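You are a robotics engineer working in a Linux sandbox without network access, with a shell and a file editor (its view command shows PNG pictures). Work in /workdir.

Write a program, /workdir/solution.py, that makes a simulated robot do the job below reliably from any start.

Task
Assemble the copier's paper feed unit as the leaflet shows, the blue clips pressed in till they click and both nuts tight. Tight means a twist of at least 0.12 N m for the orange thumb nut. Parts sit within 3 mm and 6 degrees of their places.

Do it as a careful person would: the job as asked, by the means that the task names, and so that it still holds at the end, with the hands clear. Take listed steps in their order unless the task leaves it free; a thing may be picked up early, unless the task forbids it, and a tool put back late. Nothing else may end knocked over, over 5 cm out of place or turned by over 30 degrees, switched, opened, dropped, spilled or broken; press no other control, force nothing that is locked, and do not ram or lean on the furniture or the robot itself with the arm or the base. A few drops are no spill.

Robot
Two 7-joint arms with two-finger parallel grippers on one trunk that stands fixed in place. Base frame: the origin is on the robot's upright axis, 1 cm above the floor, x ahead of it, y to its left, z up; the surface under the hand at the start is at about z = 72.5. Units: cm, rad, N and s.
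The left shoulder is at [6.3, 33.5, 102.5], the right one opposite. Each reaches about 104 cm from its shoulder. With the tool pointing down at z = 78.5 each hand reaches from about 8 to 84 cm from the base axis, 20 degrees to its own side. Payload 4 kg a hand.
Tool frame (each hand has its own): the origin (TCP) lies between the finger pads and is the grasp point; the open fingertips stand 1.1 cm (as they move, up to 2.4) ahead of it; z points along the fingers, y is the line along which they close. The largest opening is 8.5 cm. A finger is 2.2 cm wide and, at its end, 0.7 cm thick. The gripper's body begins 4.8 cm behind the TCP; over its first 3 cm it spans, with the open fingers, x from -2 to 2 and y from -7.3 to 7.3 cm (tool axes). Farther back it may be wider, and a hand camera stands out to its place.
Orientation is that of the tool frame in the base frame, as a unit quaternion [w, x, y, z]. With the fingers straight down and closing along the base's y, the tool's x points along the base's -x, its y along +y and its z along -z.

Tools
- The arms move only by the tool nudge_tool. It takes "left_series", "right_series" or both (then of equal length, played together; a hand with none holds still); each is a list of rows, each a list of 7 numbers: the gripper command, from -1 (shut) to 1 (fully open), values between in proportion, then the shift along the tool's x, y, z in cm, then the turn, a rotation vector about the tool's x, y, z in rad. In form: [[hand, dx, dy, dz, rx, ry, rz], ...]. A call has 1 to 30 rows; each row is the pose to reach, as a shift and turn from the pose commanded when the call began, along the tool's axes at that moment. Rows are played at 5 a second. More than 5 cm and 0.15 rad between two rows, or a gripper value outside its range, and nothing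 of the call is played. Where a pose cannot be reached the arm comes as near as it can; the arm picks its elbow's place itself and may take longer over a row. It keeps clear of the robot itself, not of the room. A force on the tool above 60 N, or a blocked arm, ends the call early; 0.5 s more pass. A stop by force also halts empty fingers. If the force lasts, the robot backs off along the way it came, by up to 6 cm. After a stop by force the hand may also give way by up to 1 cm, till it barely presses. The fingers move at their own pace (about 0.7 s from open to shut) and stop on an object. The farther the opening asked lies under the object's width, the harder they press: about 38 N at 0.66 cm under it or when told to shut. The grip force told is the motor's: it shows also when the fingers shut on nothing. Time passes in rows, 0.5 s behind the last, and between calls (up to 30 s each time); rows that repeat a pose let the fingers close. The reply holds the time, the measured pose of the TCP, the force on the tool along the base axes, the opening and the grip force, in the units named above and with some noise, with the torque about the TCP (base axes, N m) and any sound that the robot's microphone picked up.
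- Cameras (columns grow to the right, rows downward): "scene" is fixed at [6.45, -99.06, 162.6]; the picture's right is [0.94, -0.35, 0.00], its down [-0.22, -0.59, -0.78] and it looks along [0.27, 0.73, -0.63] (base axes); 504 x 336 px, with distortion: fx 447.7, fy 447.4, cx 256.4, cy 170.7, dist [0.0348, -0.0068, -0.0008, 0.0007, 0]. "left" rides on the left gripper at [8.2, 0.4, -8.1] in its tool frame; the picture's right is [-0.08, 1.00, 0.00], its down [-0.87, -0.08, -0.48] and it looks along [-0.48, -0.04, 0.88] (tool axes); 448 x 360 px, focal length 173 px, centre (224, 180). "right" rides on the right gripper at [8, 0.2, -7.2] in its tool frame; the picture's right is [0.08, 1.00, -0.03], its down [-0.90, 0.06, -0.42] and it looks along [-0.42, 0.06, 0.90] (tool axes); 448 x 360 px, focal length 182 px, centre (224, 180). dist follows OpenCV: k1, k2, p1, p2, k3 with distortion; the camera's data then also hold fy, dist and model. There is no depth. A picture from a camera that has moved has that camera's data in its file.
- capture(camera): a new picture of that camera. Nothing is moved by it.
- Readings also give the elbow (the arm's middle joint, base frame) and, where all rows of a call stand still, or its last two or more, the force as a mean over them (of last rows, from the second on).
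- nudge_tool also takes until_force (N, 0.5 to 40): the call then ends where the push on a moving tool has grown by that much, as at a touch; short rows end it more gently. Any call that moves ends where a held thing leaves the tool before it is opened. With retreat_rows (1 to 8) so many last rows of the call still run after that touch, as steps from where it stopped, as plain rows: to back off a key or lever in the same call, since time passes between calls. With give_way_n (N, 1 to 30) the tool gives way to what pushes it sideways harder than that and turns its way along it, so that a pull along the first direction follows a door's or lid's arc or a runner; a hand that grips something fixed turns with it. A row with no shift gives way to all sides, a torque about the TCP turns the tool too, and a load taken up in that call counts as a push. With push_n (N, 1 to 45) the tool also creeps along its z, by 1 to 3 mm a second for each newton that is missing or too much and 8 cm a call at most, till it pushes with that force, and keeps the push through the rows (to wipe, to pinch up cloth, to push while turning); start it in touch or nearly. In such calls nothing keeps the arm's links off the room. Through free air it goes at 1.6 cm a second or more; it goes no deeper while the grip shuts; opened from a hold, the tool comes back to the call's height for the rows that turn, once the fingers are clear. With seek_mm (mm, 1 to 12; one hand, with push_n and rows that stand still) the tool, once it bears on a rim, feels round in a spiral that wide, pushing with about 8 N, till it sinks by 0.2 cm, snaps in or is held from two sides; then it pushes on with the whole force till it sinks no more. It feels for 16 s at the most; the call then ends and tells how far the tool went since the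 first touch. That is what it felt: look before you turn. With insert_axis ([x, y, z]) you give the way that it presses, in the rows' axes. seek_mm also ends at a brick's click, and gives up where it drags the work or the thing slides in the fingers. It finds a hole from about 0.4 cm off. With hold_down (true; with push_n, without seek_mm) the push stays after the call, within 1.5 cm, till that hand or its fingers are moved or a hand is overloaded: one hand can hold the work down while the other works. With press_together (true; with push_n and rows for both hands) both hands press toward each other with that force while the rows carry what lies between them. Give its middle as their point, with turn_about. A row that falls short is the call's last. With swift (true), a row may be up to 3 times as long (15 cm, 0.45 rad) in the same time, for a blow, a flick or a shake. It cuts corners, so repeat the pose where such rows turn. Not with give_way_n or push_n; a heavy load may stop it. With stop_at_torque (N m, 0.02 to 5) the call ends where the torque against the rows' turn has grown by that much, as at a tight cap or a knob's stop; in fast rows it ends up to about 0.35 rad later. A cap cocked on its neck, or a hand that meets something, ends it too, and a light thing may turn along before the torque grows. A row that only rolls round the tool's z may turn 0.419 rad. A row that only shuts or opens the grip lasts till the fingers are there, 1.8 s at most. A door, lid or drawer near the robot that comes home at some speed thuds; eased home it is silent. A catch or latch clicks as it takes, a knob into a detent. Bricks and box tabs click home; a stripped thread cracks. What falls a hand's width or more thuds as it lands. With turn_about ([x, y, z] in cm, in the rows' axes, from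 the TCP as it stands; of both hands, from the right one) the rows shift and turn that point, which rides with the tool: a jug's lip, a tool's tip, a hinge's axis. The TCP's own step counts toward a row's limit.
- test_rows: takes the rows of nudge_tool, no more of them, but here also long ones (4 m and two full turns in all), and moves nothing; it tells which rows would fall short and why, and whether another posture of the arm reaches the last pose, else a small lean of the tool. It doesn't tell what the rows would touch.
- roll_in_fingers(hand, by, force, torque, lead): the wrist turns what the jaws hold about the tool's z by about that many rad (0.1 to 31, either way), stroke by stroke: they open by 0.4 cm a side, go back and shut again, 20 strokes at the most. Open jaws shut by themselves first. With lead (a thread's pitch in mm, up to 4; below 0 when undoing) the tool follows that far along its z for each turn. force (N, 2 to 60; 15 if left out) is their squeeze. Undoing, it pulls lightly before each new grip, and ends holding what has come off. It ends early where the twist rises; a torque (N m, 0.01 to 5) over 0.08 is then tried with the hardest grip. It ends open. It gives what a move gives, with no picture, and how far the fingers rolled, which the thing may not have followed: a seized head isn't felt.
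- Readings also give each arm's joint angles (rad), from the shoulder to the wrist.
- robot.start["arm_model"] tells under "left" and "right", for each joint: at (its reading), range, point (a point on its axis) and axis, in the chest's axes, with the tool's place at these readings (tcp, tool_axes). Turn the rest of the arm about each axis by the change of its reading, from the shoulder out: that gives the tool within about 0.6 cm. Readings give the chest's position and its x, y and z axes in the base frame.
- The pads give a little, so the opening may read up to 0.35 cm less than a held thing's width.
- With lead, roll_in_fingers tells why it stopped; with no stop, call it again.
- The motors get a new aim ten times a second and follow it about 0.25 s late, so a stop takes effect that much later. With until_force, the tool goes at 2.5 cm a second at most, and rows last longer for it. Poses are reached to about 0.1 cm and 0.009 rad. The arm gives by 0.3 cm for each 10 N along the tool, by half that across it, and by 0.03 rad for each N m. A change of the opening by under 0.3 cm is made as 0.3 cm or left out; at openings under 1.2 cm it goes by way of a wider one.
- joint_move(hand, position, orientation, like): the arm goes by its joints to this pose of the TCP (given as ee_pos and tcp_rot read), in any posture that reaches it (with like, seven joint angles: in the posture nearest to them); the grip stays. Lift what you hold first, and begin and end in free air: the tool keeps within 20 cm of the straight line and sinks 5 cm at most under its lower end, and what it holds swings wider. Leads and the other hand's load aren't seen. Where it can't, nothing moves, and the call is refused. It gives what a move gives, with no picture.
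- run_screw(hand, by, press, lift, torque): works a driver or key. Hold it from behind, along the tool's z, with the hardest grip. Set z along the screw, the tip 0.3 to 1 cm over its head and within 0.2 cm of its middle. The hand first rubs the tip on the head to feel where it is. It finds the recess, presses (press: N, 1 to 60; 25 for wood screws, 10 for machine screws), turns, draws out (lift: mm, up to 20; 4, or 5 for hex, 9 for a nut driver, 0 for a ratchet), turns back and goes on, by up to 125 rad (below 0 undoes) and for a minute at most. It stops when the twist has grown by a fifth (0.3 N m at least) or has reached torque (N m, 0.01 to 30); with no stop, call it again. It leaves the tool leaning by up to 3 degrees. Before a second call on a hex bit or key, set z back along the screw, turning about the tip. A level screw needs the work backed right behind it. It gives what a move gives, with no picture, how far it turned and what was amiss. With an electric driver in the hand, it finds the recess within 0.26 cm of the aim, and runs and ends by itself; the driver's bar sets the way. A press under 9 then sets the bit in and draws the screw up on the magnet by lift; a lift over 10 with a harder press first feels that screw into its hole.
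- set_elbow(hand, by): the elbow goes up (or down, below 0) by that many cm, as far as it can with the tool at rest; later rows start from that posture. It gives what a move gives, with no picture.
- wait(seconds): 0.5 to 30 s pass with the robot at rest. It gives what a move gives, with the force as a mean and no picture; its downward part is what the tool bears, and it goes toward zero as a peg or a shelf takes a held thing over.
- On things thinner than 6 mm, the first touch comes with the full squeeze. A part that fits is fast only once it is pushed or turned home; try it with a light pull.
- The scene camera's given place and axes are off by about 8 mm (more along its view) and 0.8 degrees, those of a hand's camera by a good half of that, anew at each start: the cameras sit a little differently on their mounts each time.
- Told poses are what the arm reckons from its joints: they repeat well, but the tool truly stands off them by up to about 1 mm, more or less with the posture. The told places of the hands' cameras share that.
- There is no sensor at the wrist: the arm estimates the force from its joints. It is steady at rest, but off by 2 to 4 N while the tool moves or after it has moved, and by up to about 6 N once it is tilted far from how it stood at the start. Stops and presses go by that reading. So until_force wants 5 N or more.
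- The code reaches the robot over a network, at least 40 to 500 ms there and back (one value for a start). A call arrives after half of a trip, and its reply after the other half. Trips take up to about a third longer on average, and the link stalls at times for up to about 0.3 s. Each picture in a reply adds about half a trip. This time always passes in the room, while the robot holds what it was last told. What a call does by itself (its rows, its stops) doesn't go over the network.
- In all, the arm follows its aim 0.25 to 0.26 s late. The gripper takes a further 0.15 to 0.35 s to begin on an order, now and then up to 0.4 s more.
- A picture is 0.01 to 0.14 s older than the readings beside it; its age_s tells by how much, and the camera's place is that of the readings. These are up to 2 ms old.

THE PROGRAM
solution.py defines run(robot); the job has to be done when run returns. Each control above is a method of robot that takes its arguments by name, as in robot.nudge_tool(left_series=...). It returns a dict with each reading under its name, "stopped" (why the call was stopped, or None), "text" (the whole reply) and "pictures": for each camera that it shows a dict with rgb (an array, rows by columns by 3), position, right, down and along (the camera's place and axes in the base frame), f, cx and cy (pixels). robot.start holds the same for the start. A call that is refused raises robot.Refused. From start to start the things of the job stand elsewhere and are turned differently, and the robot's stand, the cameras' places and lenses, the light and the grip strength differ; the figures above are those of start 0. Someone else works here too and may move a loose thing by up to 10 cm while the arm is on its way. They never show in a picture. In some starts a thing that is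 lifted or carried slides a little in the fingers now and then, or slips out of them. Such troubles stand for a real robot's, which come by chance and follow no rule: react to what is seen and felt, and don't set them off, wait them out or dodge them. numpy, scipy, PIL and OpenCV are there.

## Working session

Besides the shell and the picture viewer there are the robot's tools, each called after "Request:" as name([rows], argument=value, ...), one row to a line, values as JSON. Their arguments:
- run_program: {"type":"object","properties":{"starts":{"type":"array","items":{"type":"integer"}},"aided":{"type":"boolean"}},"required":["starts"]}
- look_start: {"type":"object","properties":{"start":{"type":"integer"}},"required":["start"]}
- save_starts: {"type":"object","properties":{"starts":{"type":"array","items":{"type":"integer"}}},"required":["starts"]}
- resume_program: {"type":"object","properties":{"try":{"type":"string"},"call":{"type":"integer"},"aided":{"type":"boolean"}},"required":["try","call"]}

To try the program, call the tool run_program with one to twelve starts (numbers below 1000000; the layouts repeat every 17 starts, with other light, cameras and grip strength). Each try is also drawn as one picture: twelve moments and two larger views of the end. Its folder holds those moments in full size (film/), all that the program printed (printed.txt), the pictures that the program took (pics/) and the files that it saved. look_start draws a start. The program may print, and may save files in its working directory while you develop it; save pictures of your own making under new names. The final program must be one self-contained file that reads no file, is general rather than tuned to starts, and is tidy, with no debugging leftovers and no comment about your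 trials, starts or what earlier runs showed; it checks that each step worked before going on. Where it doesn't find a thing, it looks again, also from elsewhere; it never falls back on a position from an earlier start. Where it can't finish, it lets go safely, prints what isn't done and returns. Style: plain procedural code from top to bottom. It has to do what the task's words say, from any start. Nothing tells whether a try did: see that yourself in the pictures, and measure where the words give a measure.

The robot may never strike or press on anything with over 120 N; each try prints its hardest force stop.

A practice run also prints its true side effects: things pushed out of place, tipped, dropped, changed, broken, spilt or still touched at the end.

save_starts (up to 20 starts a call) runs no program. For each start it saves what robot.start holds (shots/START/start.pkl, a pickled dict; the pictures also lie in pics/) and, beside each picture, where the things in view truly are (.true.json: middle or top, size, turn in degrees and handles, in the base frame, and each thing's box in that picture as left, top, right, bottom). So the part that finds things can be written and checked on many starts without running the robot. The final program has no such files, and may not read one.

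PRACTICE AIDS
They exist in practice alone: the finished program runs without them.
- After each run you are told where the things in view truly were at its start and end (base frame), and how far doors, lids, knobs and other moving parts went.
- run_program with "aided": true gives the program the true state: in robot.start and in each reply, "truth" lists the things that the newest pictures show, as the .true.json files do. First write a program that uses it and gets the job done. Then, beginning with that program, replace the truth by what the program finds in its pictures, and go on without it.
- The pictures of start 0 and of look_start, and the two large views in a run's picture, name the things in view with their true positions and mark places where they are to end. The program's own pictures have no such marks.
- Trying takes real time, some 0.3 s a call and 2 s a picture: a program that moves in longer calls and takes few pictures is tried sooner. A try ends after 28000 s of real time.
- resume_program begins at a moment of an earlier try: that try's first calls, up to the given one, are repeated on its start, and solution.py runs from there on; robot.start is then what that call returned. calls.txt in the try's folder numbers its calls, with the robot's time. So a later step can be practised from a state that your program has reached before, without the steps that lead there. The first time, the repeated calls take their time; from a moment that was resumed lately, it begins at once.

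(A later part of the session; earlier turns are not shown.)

```bash
cd /workdir && cat src/s4*.py
```

```text
# ---------------------------------------------------------------- finding the parts

CELL = 0.15
MAP_X, MAP_Y = span(54, CELL), span(25, CELL) - 3
UPRIGHT, ON_HEAD, ON_END, ON_SIDE = 0 * X, np.pi * X, np.pi / 2 * X, np.pi / 2 * Y
TIPS = None  # set down this way, a part tips into a better one
RESTS = {  # how each kind can lie, best first, with the turn about the vertical after which it looks the same
    "spring": [(UPRIGHT, 0), (0.5 * X, TIPS), (ON_END, np.pi)],
    "pad": [(UPRIGHT, np.pi), (0.95 * X, TIPS), (1.33 * Y, TIPS), (ON_END, 2 * np.pi), (ON_HEAD, np.pi)],
    "bearing": [(UPRIGHT, np.pi), (ON_END, 2 * np.pi), (ON_SIDE, 2 * np.pi), (ON_HEAD, np.pi)],
    "green shaft": [(UPRIGHT, 2 * np.pi)],
    "black shaft": [(UPRIGHT, 2 * np.pi)],
    "clip": [(UPRIGHT, np.pi), (1.68 * Y, 2 * np.pi), (ON_HEAD, np.pi), (2.11 * X, 2 * np.pi)],
    "guide": [(UPRIGHT, np.pi), (0.95 * X, TIPS), (2.62 * X, 2 * np.pi), (2.92 * X, TIPS), (ON_HEAD, np.pi)],
    "nut": [(UPRIGHT, 0), (ON_END, 2 * np.pi), (ON_HEAD, 0)],
}
CUES = {  # what gives a kind away from above: a likeness, the solids that have it and their height; the least match
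    "green shaft": ("green", "green", 3.0, 6.0),
    "black shaft": ("black", "black", 3.0, 6.0),
    "guide": ("pale", "grey", 1.2, 12.5),
    "clip": ("blue", "blue", 0.8, 2.8),
    "nut": ("orange", "orange", 1.0, 1.2),
    "pad": ("warm or black", "cork", 1.3, 6.5),
    "bearing": ("glint", "white", 1.3, 2.8),
    "spring": ("glint", "steel", 0.8, 0.7),
}


def edge_maps(view, colour):
    """For 16 outward directions: how much each pixel looks like an edge, or like the rim of a colour."""
    if ("edges", colour) not in view.maps:
        image = view.image if colour is None else likeness(view, colour)
        gx, gy = (cv2.Sobel(image, cv2.CV_32F, d, 1 - d) / 8 for d in (1, 0))
        slopes = [cv2.addWeighted(gx, np.cos(a), gy, np.sin(a), 0) for a in np.arange(8) * np.pi / 8]
        if colour is None:
            strength = np.sqrt(np.einsum("kijc,kijc->kij", slopes, slopes) / 3)
            strength = np.maximum(strength - np.roll(strength, 4, 0), 0)
            maps = np.tile(strength / (strength + 7), (2, 1, 1))
        else:
            maps = np.clip(3 * np.r_[slopes, -np.array(slopes)], 0, 1)
        view.maps["edges", colour] = np.pad((255 * maps).astype(np.uint8), ((0, 0), (40, 40), (40, 40)))
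    return view.maps["edges", colour]


def face_match(pose, view, offsets):
    """How well the face that the pad turns to the camera has its colour."""
    facing = unit(at(camera(view)) - at(pose)) @ pose[:3, 2]
    points = apply(pose, grid(span(1.4, 0.7), span(0.5, 0.5), [0.28 * np.sign(facing)])) + offsets[:, None]
    like = likeness(view, "warm" if facing > 0 else "pale or black")
    return 7 * abs(facing) * (sample(like, pixels(view, apply(inv(camera(view)), points))).mean(1) - 0.5)


def match(shape, pose, view, offsets, screens):
    """How well the shape matches the picture when it is shifted by each offset: about its matching outline, in cm."""
    to_camera = inv(camera(view))
    edge = outline(shape, view, to_camera @ pose, screens)
    middle = apply(to_camera, at(pose))
    moves = pixels(view, apply(to_camera, at(pose) + offsets)) - pixels(view, middle)
    reach = min(int(np.abs(moves).max()) + 1, 40)
    u, v = np.round(edge.uv).astype(int).T + 40 - reach
    weight = (edge.length * middle[2] / view.f).astype(np.float32)
    score = np.zeros((2 * reach + 1,) * 2, np.float32)
    for colour in [None] + [c for c in set(edge.colours) if likeness(view, c) is not None]:
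        k = weight > 0 if colour is None else edge.rim & (edge.colours == colour)
        windows = np.lib.stride_tricks.sliding_window_view(edge_maps(view, colour), score.shape, (1, 2))
        direction = np.round(heading(edge.normal[k].T) * 8 / np.pi).astype(int) % 16
        score += np.tensordot(weight[k], windows[direction, v[k], u[k]], 1) / 255 - 0.25 * weight[k].sum()
    score = sample(score, (moves + reach)[None])[0]
    return score + face_match(pose, view, offsets) if "cork" in shape.by_colour else score


def overlap(shape, pose, view, colour):
    """How far a small part's silhouette and the patch of its colour coincide, from 0 to 1."""
    placed = inv(camera(view)) @ pose
    rays = at(placed) + grid(span(2, 0.1), span(2, 0.1), [0])
    rays = rays[in_sight(view, rays)]
    u, v = np.round(pixels(view, rays)).astype(int).T
    inside, coloured = blocked(shape, apply(inv(placed), 2 * rays), at(inv(placed))), likeness(view, colour)[v, u] > 0.2
    return (inside & coloured).sum() / max((inside | coloured).sum(), 1)


def refine(shape, pose, views, spread, reaches=(3, 2, 1.5), screens=()):
    """The pose near a given one that fits the pictures best, its match, and the share of its outline that agrees."""
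    def moved(x):
        return shift(x[:3]) @ turned(pose, x[3:])

    def trace(view, placed):
        return outline(shape, view, placed, screens)

    to_cameras = [inv(camera(view)) for view in views]
    x, agree = adjust([(view, trace) for view in views], lambda x: to_cameras @ moved(x), spread, reaches)
    score = np.mean([match(shape, moved(x), view, np.zeros((1, 3)), screens) for view in views])
    for colour in {"blue", "orange"} & set(shape.by_colour):
        score += 15 * np.mean([max(overlap(shape, moved(x), view, colour) - 0.6, 0) for view in views])
    return Record(pose=moved(x), score=score, agree=agree.mean())


def best(fits):
    return max(fits, key=lambda fit: fit.score)


def leading(fits, count):
    return sorted(fits, key=lambda fit: -fit.score)[:count]


def neighbours(spot, radius, but=None):
    """The frame and the known parts near a spot."""
    return [thing for thing in [job.frame] + job.parts if thing is not but
            and outside(thing.shape, apply(inv(thing.pose), [spot]))[0] < radius]


def sweep(shape, poses, views, offsets, screens=()):
    """Each pose, shifted by the offset at which it matches best."""
    scores = [sum(match(shape, pose, view, offsets, screens) for view in views) for pose in poses]
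    return [Record(pose=shift(offsets[s.argmax()]) @ pose, score=s.max()) for pose, s in zip(poses, scores)]


def clutter(shape, pose, view, screens):
    """The share of a part's surroundings that is neither plain board nor a known thing."""
    angle, eye = np.arange(24) * np.pi / 12, at(camera(view))
    ring = at(pose) + (shape.high.max() * 1.4 + 0.6) * np.c_[np.cos(angle), np.sin(angle), 0 * angle]
    for screen in screens:
        ring = ring[~blocked(screen.shape, apply(inv(screen.pose), 2 * ring - eye), apply(inv(screen.pose), eye), 0.3)]
    seen = apply(inv(camera(view)), ring)
    u, v = pixels(view, seen[in_sight(view, seen, 0.3)]).astype(int).T
    share = likeness(view, "pale or black")[v, u].sum() / len(angle)
    return share * (1 if (inv(job.frame.pose) @ pose)[1, 3] > -18 else 0.3)  # the floor shows past the near edge


def paler_inside(shape, pose, view, screens):
    """The share of a part's rim that is pale inside and not outside."""
    edge = outline(shape, view, inv(camera(view)) @ pose, screens)
    if not edge.rim.any():
        return 0.0
    inner, outer = (sample(likeness(view, "pale"), (edge.uv + d * edge.normal)[None])[0] for d in (-3, 3))
    return max((inner - outer)[edge.rim].mean(), 0.0)


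def likeness_at(pose, views, colour):
    """How much the pictures look like a colour round a pose."""
    patch = grid(span(0.45, 0.15), span(0.45, 0.15), [0])
    return np.mean([sample(likeness(view, colour), pixels(view, apply(inv(camera(view)), at(pose)) + patch)[None])
                    for view in views])


def floor_gap(shape, pose):
    """How far a part hovers over the table, the board or the frame."""
    foot = np.r_[at(pose)[:2], apply(pose, shape.corners)[:, 2].min()]
    return min(outside(thing.shape, apply(inv(thing.pose), [foot]))[0] for thing in (job.room, job.frame))


def resting_guesses(kind, spot, views, screens):
    """The few best rough poses of a part that rests level at about a spot."""
    shape, offsets = job.shapes[kind], grid(span(1, 0.1), span(1, 0.1), np.arange(-0.6, 1.1, 0.2))
    guesses = []
    for rest, period in RESTS[kind]:
        middle = shift(spot - Z * apply(turn(rest), shape.corners)[:, 2].min())
        count = 0 if period is TIPS else int(period / max(0.22 / shape.high.max(), 0.05)) + 1
        tried = sweep(shape, [middle @ turn(Z * k * period / count) @ turn(rest) for k in range(count)], views,
                      offsets, screens)
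        guesses += [t for k, t in enumerate(tried) if t is best([t, tried[k - 1], tried[(k + 1) % count]])]
    return leading(guesses, 2 + len(RESTS[kind]))


def leaning_guesses(kind, guesses, known, views, screens):
    """The few best rough poses of a part that may lean on something."""
    size = job.shapes[kind].high.max()
    if kind in LONG:
        tilted = [guess.pose @ turn(Y * pitch) for guess in guesses for pitch in span(0.36, 0.06)]
    else:
        tilted = [turned(guess.pose, turn(Z * k * np.pi / 3)[:3, 0] * 0.35 / size)
                  for guess in guesses for k in range(6)]
    offsets = grid(*[span(0.35 + 0.05 * size, 0.1)] * 3)
    return leading(guesses + sweep(job.shapes[kind], [*known, *tilted], views, offsets, screens), 3)


def credit(kind, fit, views, screens):
    """A fit's score, corrected by what tells this kind from the things that look like it."""
    shape, score = job.shapes[kind], fit.score
    if CUES[kind][0] == "glint":
        score -= 10 * min(clutter(shape, fit.pose, view, screens) for view in views)
        score -= 10 * max(likeness_at(fit.pose, views, "blue") - 0.3, 0)
    if kind == "spring":
        score += 5 * (likeness_at(fit.pose, views, "streaky") - 0.38)
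    if kind == "pad":
        score += 8 * (fit.agree - 0.6)
    if kind == "guide":
        score *= 0.25 + np.mean([paler_inside(shape, fit.pose, view, screens) for view in views])
    return score * min(26 / min(norm(at(camera(view)) - at(fit.pose)) for view in views), 1) ** 3


def recognise(kind, spot, views, known=()):
    """The best way to explain the pictures by a part of this kind that rests at a spot, or is near a known pose."""
    shape, screens = job.shapes[kind], neighbours(spot, 4)
    guesses = resting_guesses(kind, spot, views, screens)
    fit = max((refine(shape, guess.pose, views, [0.3, 0.3, 0.2, 1e-4, 1e-4, 0.2], (4, 3, 2, 1.5), screens)
               for guess in guesses),
              key=lambda fit: fit.score + 4 * min(floor_gap(shape, fit.pose) + 0.4, 0) * (kind not in LONG))
    if kind != "spring":
        leaning = best(refine(shape, guess.pose, views, [0.3] * 6, (4, 3, 2, 2, 1.5), screens)
                       for guess in leaning_guesses(kind, guesses, known, views, screens))
        fit = leaning if leaning.score > 1.1 * fit.score + 0.2 else fit
    gap = floor_gap(shape, fit.pose)
    if kind not in LONG and -0.55 < gap < 0.4:
        fit.pose = refine(shape, shift(-Z * gap) @ fit.pose, views, [0.3, 0.3, 0.005, 1e-4, 1e-4, 0.2],
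                          screens=screens).pose
    if "shaft" in kind:
        fit.pose = fit.pose @ turn(-X * np.arctan2(fit.pose[2, 1], fit.pose[2, 2]))
    return Record(kind=kind, shape=shape, pose=fit.pose, score=credit(kind, fit, views, screens), agree=fit.agree,
                  seat=None, slack=0.15)


def clarity(view, points):
    """How well a picture shows each point: best from near and from above."""
    seen = apply(inv(camera(view)), points)
    u, v = pixels(view, seen).T
    inside = ramp(np.minimum(np.minimum(v, view.centre[1] + 28 - v), view.centre[0] - abs(u - view.centre[0])), 0, 20)
    return inside * (20 * (camera(view)[2, 3] - points[:, 2]) / (seen ** 2).sum(1)) ** 3


def plan_map(views, colour, height):
    """A colour's likeness on a level above the board, seen from above."""
    points = apply(job.frame.pose, grid(MAP_X, MAP_Y, [height]))
    total, weights = 0, 0.03
    for view in views:
        weight = clarity(view, points).reshape(len(MAP_X), -1)
        uv = pixels(view, apply(inv(camera(view)), points)).reshape(len(MAP_X), -1, 2)
        total, weights = total + weight * sample(likeness(view, colour), uv), weights + weight
    return (total / weights).astype(np.float32)


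def covers(thing, spots, margin):
    """Which spots lie over or under a thing."""
    corners = apply(inv(job.frame.pose) @ thing.pose, thing.shape.corners)[:, :2].astype(np.float32)
    middle, size, angle = cv2.minAreaRect(corners)
    local = apply(turn(-Z * np.radians(angle)) @ inv(job.frame.pose @ shift([*middle, 0])), spots)
    return (abs(local[:, :2]) < np.array(size) / 2 + margin).all(1)


def likely_spots(kind, cue, views, count, floor):
    """The spots, at a height above the board, on which a part of this kind seems to rest and no known part does."""
    _, colour, height, _ = CUES[kind]
    body, cells = job.shapes[kind].by_colour[colour], apply(job.frame.pose, grid(MAP_X, MAP_Y, [floor]))
    like, vivid = plan_map(views, cue, floor + height), cue in ("green", "blue", "orange")
    for part in job.parts:
        if part.kind == kind or (part.seat is None and not vivid):
            like[covers(part, cells, 0.5).reshape(like.shape)] = 0
    if floor == 0 and not vivid:
        like[covers(job.frame, cells, 0.5).reshape(like.shape)] = 0
    if floor > 0 and kind not in LONG:
        like[~covers(job.frame, cells, 1.5).reshape(like.shape)] = 0
    if cue == "glint":
        dull = plan_map(views, "pale or black", height)
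        like *= 1 - cv2.dilate(cv2.morphologyEx(dull, cv2.MORPH_OPEN, np.ones((31, 1))), np.ones((3, 3)))
    size = span(body.high[:2].max() + 1.5, CELL)
    score, spots = 0, []
    for yaw in np.arange(0, np.pi, 0.5 / body.high.max()):
        gap = outside(body, apply(turn(Z * yaw), grid(size, size, [body.low[2] * 0.7 + body.high[2] * 0.3])))
        inner, outer = gap < 0.05, (gap > 0.3) & (gap < 1.0)
        kernel = (inner / inner.sum() - outer / outer.sum()).reshape(len(size), -1)
        score = np.maximum(score, cv2.filter2D(like, -1, kernel).ravel())
    x, y = grid(MAP_X, MAP_Y).T / job.scale
    score *= (y > -23.5) & ((y < 19) | (abs(x) > 25))  # neither past the table's edge nor on the leaflet
    if cue == "warm":
        score[(abs(x) > 39) | (y > 14.5)] *= 0.35  # the table is about as warm as cork
    if kind == "spring" and job.setbacks < 4:
        score[(abs(x + 33.8) < 5.5) & (abs(y + 17.3) < 1.6)] = 0  # the lettering on the board looks like coils
    while len(spots) < count and score.max() > 0.04:
        spots.append(cells[score.argmax()])
        score[norm(cells - spots[-1], axis=1) < max(1.5, body.high.max() + 0.3)] = 0
    return spots


def clearest(views, spot):
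    ranked = sorted(((clarity(view, spot[None])[0], view) for view in views), key=lambda pair: -pair[0])
    return [view for clear, view in ranked[:3] if clear >= 0.1 * ranked[0][0]]


def least_score(kind):
    return CUES[kind][3] * 0.9 ** np.clip(job.setbacks - 1, 0, 3)


def promise(part):
    """A part's score, less where one was sought in vain."""
    times = sum(other.kind == part.kind and norm(at(other.pose) - at(part.pose)) < 1.2 for other in job.in_vain)
    return part.score * 0.7 ** min(times, 2)


def take_stock(views, floors=(0,), spots=()):
    """Adds to the known parts those that are missing and show in the pictures."""
    for kind in CUES:
        missing = len(SEATS[kind]) - sum(part.kind == kind for part in job.parts)
        if missing and views:
            likely = [spot for cue, floor in product(CUES[kind][0].split(" or "), floors)
                      for spot in likely_spots(kind, cue, views, missing + (2 if kind in LONG else 3), floor)]
            found = [recognise(kind, spot, clearest(views, spot)) for spot in [*likely, *spots]]
            for part in sorted(found, key=lambda part: -promise(part) * np.sqrt(part.agree)):
                core = at(part.pose) + 0.6 * Z * (kind in ROUND)  # a peg or a stud may stand in these
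                if missing and promise(part) > least_score(kind) and not neighbours(core, 0.25):
                    job.parts.append(part)
                    missing -= 1
            for view in views:
                view.maps.clear()
            log("stock", kind, sorted([round(float(p.score), 1) for p in found])[::-1][:6], missing)


def look_at(arm, target, distance, asides=(0.0,), lean=0.0):
    """Pictures of a place, taken from the first side that the hand can reach; none if there is no such side."""
    make_room(arm)
    arm.opening = 8.5
    for more, yaw in product((0, -0.25, 0.25, -0.5, 0.5), (np.pi, arm.side * np.pi / 2, -arm.side * np.pi / 2, 0)):
        poses = [viewpoint(arm, target, yaw, lean + more, distance, aside) for aside in asides]
        if all(in_range(arm, pose) and hand_fits(arm, pose, 8.5, 0.8) for pose in poses) and try_travel(arm, poses[0]):
            return [snap(arm)] + [snap(arm) for pose in poses[1:] if try_travel(arm, pose)]
    return []


def survey():
    """Finds all the loose parts anew."""
    views = []
    for arm in job.arms[::-1]:
        for x, rows in ((7, (-17, -3, 11)), (21, (11, -3, -17)), (35, (-17, -3, 11))):
            for y in rows:
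                views += look_at(arm, apply(job.frame.pose, [-arm.side * x, y, 0]), 22)
    job.parts = [part for part in job.parts if part.seat is not None]
    take_stock(views)


def nearest_arms(spot):
    return sorted(job.arms, key=lambda arm: norm(spot - arm.shoulder))


def look_closely(spot, distance, aside):
    """Two pictures of a spot, by the nearer hand if it can."""
    for arm, farther in product(nearest_arms(spot), (0, 3, 7)):
        views = look_at(arm, spot, distance + farther, (-aside, aside))
        if views:
            return views
    return []


def loose(kind):
    return [part for part in job.parts if part.kind == kind and part.seat is None]


def loose_neighbours(part, radius):
    return [other for other in neighbours(at(part.pose), radius, part)
            if other is not job.frame and other.seat is None and other.kind not in LONG]


def forget(part):
    job.parts, job.last_seen = [other for other in job.parts if other is not part], at(part.pose)


def below(spot):
    return np.r_[spot[:2], job.frame.pose[2, 3]]


def inspect(part):
    """Looks closely at a loose part and gives it as it lies now. After a setback, it also looks round the part."""
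    views = look_closely(at(part.pose), 15.5 + 0.3 * part.shape.high.max(), 0.15 if part.kind == "spring" else 0.28)
    forget(part)
    seen = views and recognise(part.kind, below(at(part.pose)), views, [part.pose])
    log("inspect", part.kind, job.count, seen and (apply(inv(job.frame.pose), at(seen.pose)).round(2).tolist(), rest_of(seen), round(float(np.degrees(np.arccos(seen.pose[2, 2])))), round(float(seen.score), 1), round(float(seen.agree), 2), truly(seen)))
    if not seen or seen.score < 0.8 * least_score(part.kind):
        job.in_vain.append(part)
    if not seen or seen.score < least_score(part.kind):
        raise Setback(f"the {part.kind} is not where it was")
    job.parts.append(seen)
    if job.setbacks:
        for other in loose_neighbours(seen, 5):
            forget(other)
        take_stock(views)
    return seen


def search(kind):
    """Looks for a missing part: round where it was last seen, then everywhere, then closely in and on the frame."""
    if job.setbacks < 3:
        take_stock([view for ahead in (-6, 6) for view in look_closely(below(job.last_seen) + X * ahead, 23, 0.25)])
    if not loose(kind):
        survey()
    if not loose(kind):
        views = [view for spot in apply(job.frame.pose, grid([-7, 7], [-5, 2], [2]))
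                 for view in look_closely(spot, 21, 0.2)]
        spots = {"glint": grid(span(12, 2), span(6, 2), [0.3]), "pale": grid(span(6, 2), span(6, 2), [3, 4.5, 6])}
        take_stock(views, (0.6, 2.2, 3.8, 5.4), apply(job.frame.pose, spots.get(CUES[kind][0], np.zeros((0, 3)))))
    if not loose(kind):
        raise Setback(f"no {kind} is to be seen")
```

```bash
cd /workdir && cat src/s1*.py
```

```text
"""Assembles the copier's paper feed unit. Units: cm, rad, N. Poses are 4 x 4 matrices.

The frame's own axes: x to the robot's right, y away from the robot, z up from the board.
"""
from contextlib import suppress
from itertools import islice, product
from types import SimpleNamespace as Record

import cv2
import numpy as np
from numpy.linalg import inv, norm
from scipy.spatial.transform import Rotation

X, Y, Z = np.eye(3)
DOWN = np.diag([-1.0, 1.0, -1.0, 1.0])
job = Record()


# ---------------------------------------------------------------- poses

def unit(v):
    return v / np.maximum(norm(v, axis=-1, keepdims=True), 1e-12)


def shift(v):
    pose = np.eye(4)
    pose[:3, 3] = v
    return pose


def turn(v):
    pose = np.eye(4)
    pose[:3, :3] = cv2.Rodrigues(np.array(v, float))[0]
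    return pose


def nudged(x):
    return shift(x[:3]) @ turn(x[3:6])


def at(pose):
    return pose[:3, 3].copy()


def attitude(pose):
    return shift(-at(pose)) @ pose


def turned(pose, v):
    """The pose turned about base axes through its own origin."""
    return shift(at(pose)) @ turn(v) @ attitude(pose)


def turn_of(pose):
    return Rotation.from_matrix(pose[:3, :3]).as_rotvec()


def angle_of(pose):
    return np.arccos(np.clip(np.trace(pose) / 2 - 1, -1, 1))


def lean_of(pose):
    return np.arccos(np.clip(-pose[2, 2], -1, 1))


def backed(pose, distance):
    return pose @ shift(-Z * distance)


def swing(a, b):
    """The shortest turn that takes direction a to direction b."""
    return unit(np.cross(a, b)) * np.arctan2(norm(np.cross(a, b)), a @ b)


def heading(v):
    return np.arctan2(v[1], v[0])


def apply(pose, points):
    return np.asarray(points, float) @ pose[:3, :3].T + pose[:3, 3]


def grid(*axes):
    return np.stack(np.meshgrid(*axes, indexing="ij"), -1).reshape(-1, len(axes)).astype(float)


def span(half, step):
    return np.arange(-round(half / step), round(half / step) + 1) * step


# ---------------------------------------------------------------- shapes

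def prism(colour, corners, low, high, axis=2):
    """A convex solid: its planes, and its edges as (start, end, one face's normal, the other's)."""
    corners = np.asarray(corners, float)
    low, high = sorted((low, high))

    def lift(flat, height):
        return np.roll(np.c_[flat, np.full(len(flat), height)], axis + 1, 1)

    along = np.roll(corners, -1, 0) - corners
    side = lift(unit(along[:, ::-1] * [1, -1]), 0.0)
    side *= np.sign(side[0] @ lift(corners - corners.mean(0), 0.0)[0])
    up, foot, top = lift(0 * corners, 1.0), lift(corners, low), lift(corners, high)
    edges = [(foot, np.roll(foot, -1, 0), side, -up), (top, np.roll(top, -1, 0), side, up),
             (foot, top, side, np.roll(side, 1, 0))]
    return Record(colour=colour, normals=np.r_[side, up[:1], -up[:1]], offsets=np.r_[(side * foot).sum(1), high, -low],
                  edges=np.vstack([np.stack(e, 1) for e in edges]))


def box(colour, x0, x1, y0, y1, z0, z1):
    return prism(colour, [(x0, y0), (x1, y0), (x1, y1), (x0, y1)], z0, z1)


def slab(colour, x, y, z0, z1):
    return box(colour, -x, x, -y, y, z0, z1)


def rod(colour, radius, low, high, axis=2, centre=(0, 0), sides=24):
    angle = np.arange(sides) * 2 * np.pi / sides
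    return prism(colour, centre + radius * np.c_[np.cos(angle), np.sin(angle)], low, high, axis)


def hole(radius, face, centre=(0, 0)):
    return rod("hole", radius, face * 1.01, face * 1.02, centre=centre, sides=16)


def outside(shape, points):
    """How far each point lies outside the shape; below zero inside."""
    return np.maximum.reduceat(points @ shape.normals.T - shape.offsets, shape.first, axis=1).min(1)


def blocked(shape, points, eye, margin=-0.003):
    """Whether the shape cuts the line of sight from each point to the eye."""
    height = points @ shape.normals.T - shape.offsets - margin
    rate = (eye - points) @ shape.normals.T + 1e-12
    cut = -height / rate
    enter = np.maximum.reduceat(np.where(rate < 0, cut, 0), shape.first, axis=1)
    leave = np.minimum.reduceat(np.where(rate > 0, cut, 1), shape.first, axis=1)
    return (enter < leave).any(1)


def make_shape(solids, gap, scale=1.0):
    """Joins solids and sets points along the edges of the whole."""
    shape = Record(normals=np.vstack([s.normals for s in solids]),
                   offsets=scale * np.concatenate([s.offsets for s in solids]),
                   first=np.cumsum([0] + [len(s.offsets) for s in solids[:-1]]))
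    start, end, one, other = np.vstack([s.edges for s in solids]).transpose(1, 0, 2)
    length = norm(end - start, axis=1)
    count = np.maximum(1, np.round(length / gap)).astype(int)
    edge = np.repeat(np.arange(len(count)), count)
    share = np.concatenate([(np.arange(c) + 0.5) / c for c in count])[:, None]
    points = scale * (start[edge] * (1 - share) + end[edge] * share)
    filled = sum(outside(shape, points + 0.004 * (a * one[edge] + b * other[edge])) < 0
                 for a, b in ((1, 1), (1, -1), (-1, 1)))
    real = filled % 2 == 0
    edge = edge[real]
    shape.points, shape.hollow, shape.one, shape.other = points[real], filled[real] == 2, one[edge], other[edge]
    shape.steps = scale * ((end - start) / count[:, None])[edge]
    shape.smooth = (shape.one * shape.other).sum(1) > 0.8
    shape.colours = np.repeat([s.colour for s in solids], [len(s.edges) for s in solids])[edge]
    shape.corners = scale * np.unique(start, axis=0)
    shape.low, shape.high = shape.corners.min(0), shape.corners.max(0)
    shape.by_colour = {}
    for colour in {s.colour for s in solids}:
        same = [s for s in solids if s.colour == colour]
        shape.by_colour[colour] = shape if len(same) == len(solids) else make_shape(same, 10, scale)
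    return shape


SIDES = (-1, 1)
WALL_X, WALL_TOP, SLOT_Y, SLOT_FLOOR, STUD_X, POST_TOP, STUD_TOP = 9.5, 4.8, 2.4, 2.4, 6.8, 5.45, 6.7
SLOTS = [(a * WALL_X, b * SLOT_Y) for a in SIDES for b in SIDES]
SEATS = {  # where the parts go, in the leaflet's order
    "spring": [(0, -SLOT_Y, 1.2)],
    "pad": [(0, -SLOT_Y, 2.1)],
    "bearing": [(x, y, 3.3) for x, y in SLOTS],
    "green shaft": [(0, -SLOT_Y, 3.8)],
    "black shaft": [(0, SLOT_Y, 3.8)],
    "clip": [(x, y, 5.22) for x, y in SLOTS],
    "guide": [(0, 0, 6.03)],
    "nut": [(a * STUD_X, 0, 6.6) for a in SIDES],
}
LONG, ROUND = ("green shaft", "black shaft", "guide"), ("spring", "nut")


def frame_solids():
    solids = [slab("steel", 12.8, 5.2, 0, 0.6), rod("black", 0.34, 0.6, 1.4, centre=(0, -SLOT_Y), sides=12)]
    for a in SIDES:
        wall = a * (WALL_X - 0.4), a * (WALL_X + 0.4)
        solids += [box("black", *wall, -4.8, 4.8, 0.6, SLOT_FLOOR),
                   box("black", *wall, -1.54, 1.54, SLOT_FLOOR, WALL_TOP),
                   box("black", a * 2.05, a * 2.4, -SLOT_Y - 1.3, -SLOT_Y + 1.3, 0.6, 2.3),
                   rod("steel", 0.52, 0.6, POST_TOP, centre=(a * STUD_X, 0), sides=6),
                   rod("steel", 0.25, POST_TOP, STUD_TOP, centre=(a * STUD_X, 0), sides=12)]
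        for b in SIDES:
            solids += [box("black", *wall, b * 3.26, b * 4.8, SLOT_FLOOR, WALL_TOP),
                       box("black", a * 1.51, a * 2.05, b * 0.95 - SLOT_Y, b * 1.3 - SLOT_Y, 0.6, 2.3)]
    return solids


def fixture_solids():
    """The wooden blocks, rests and strips on the board."""
    solids = [box("wood", -4.2, -3.8, -11.2, -10.8, 0, 0.9), box("wood", 2.8, 5.2, -11.6, -10.4, 0, 0.8)]
    solids += [box("wood", x - 0.5, x + 0.5, 0.6, 3.2, 0, 0.9) for x in (-29.2, -19.6)]
    for a in SIDES:
        solids += [box("wood", -6, 6, a * 5.2, a * 5.9, 0, 0.5), box("wood", a * 12.8, a * 13.6, -3, 3, 0, 0.5)]
        solids += [box("wood", a * (x - 0.4), a * (x + 0.4), 8.2, 10.8, 0, 3.2) for x in (19.5, 34)]
        solids += [box("wood", a * (x - 0.7), a * (x + 0.7), y - 0.25, y + 0.25, 0, 0.5)
                   for x in (18.5, 24) for y in (-3.8, -6.25)]
    return solids


def room_solids():
    """The board, the table and the leaflet on its stand."""
    return [box("wood", -40, 40, -18.4, 15.5, -3, 0), slab("wood", 90, 60, -30, -0.6),
            prism("white", [(18, -1), (38.5, 29), (48, -1)], -26.5, 26.5, 0)]


def shaft_solids(colour, rollers):
    solids = [rod("steel", 0.4, -10.75, 11.7, 0, sides=16), rod("white", 2.35, 10.75, 11.35, 0, sides=32)]
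    solids += [rod("steel", 0.65, a * 8.3, a * 8.65, 0, sides=16) for a in SIDES]
    return solids + [rod(colour, 1.29, low, high, 0) for low, high in rollers]


def part_solids():
    bearing = [slab("white", 0.46, 0.8, -0.9, 0.1)]
    for a in SIDES:
        bearing += [box("white", -0.46, 0.46, a * 0.445, a * 0.8, 0.1, 0.9),
                    box("white", a * 0.46, a * 0.755, -1.1, 1.1, -0.9, 0.1)]
        bearing += [box("white", a * 0.46, a * 0.755, b * 0.445, b * 1.1, 0.1, 0.9) for b in SIDES]
    return {
        "spring": [rod("steel", 0.66, -0.6, 0.6), hole(0.48, 0.6), hole(0.48, -0.6)],
        "pad": [slab("black", 2.0, 0.9, -0.3, 0.2), slab("cork", 1.8, 0.8, 0.2, 0.3)],
        "bearing": bearing,
        "green shaft": shaft_solids("green", [(-1.68, 1.68)]),
        "black shaft": shaft_solids("black", [(-5.33, -3.08), (3.08, 5.33)]),
        "clip": [slab("blue", 0.68, 1.5, -0.42, -0.06), slab("blue", 0.57, 0.88, -0.06, 0.96),
                 slab("blue", 0.36, 0.78, -0.96, -0.42)],
        "guide": [slab("grey", 8.2, 1.5, -0.58, -0.17), slab("grey", 3.98, 0.19, -0.17, 0.58)]
                 + [hole(0.27, -0.16, (a * STUD_X, 0)) for a in SIDES],
        "nut": [rod("orange", 0.99, -0.25, 0.74, sides=32), rod("orange", 0.65, -0.74, -0.25),
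                hole(0.28, 0.74), hole(0.28, -0.74)],
    }


def fingertip(opening):
    """How far the fingertips stand ahead of the TCP."""
    return np.sqrt(5.75 ** 2 - (opening / 2 - 0.57) ** 2) - 3.3


def finger_solids(opening):
    tip, inner = fingertip(opening), opening / 2
    return [box("black", -1.07, 0.9, a * inner, a * (inner + 0.75), tip - 3.75, tip - 0.05) for a in SIDES]


def hand_solids(opening):
    tip, inner = fingertip(opening), opening / 2
    solids = [box("black", -2.0, 2.0, -3.8, 3.8, -10.3, -5.0), rod("black", 4.0, -14, -9.5, sides=12)]
    for a in SIDES:
        def side(corners, half):
            return prism("black", np.array(corners) * [a, 1], -half, half, 0)
        solids += [box("black", -1.1, 1.1, a * inner, a * (inner + 0.8), tip - 3.75, tip),
                   box("black", -0.8, 0.8, a * (inner + 0.8), a * (inner + 1.45), tip - 3.75, tip - 1.2),
                   side([(inner + 0.1, tip - 3.75), (inner + 1.4, tip - 3.2), (inner + 3.2, tip - 4.7),
                         (7.0, -5.8 - 0.65 * inner), (3.0, -9.0), (inner + 0.1, tip - 5.0)], 1.35),
                   side([(inner + 0.15, tip - 3.85), (inner + 1.35, tip - 3.85), (2.0, -7.8), (0.6, -7.8)], 1.95)]
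    return solids


def arm_solids(opening, lens):
    """The gripper with its camera and the wrist behind it."""
    return hand_solids(opening) + [
        box("black", -5.3, -2, -2, 2, -12, -8.2), box("white", 0, 8, -4.6, 4.6, -18, -12.5),
        box("black", 3, lens[0] + 2.4, lens[1] - 1.6, lens[1] + 1.6, -12.5, lens[2] + 0.3),
        rod("white", 5.0, -36, -13, sides=8)]
```

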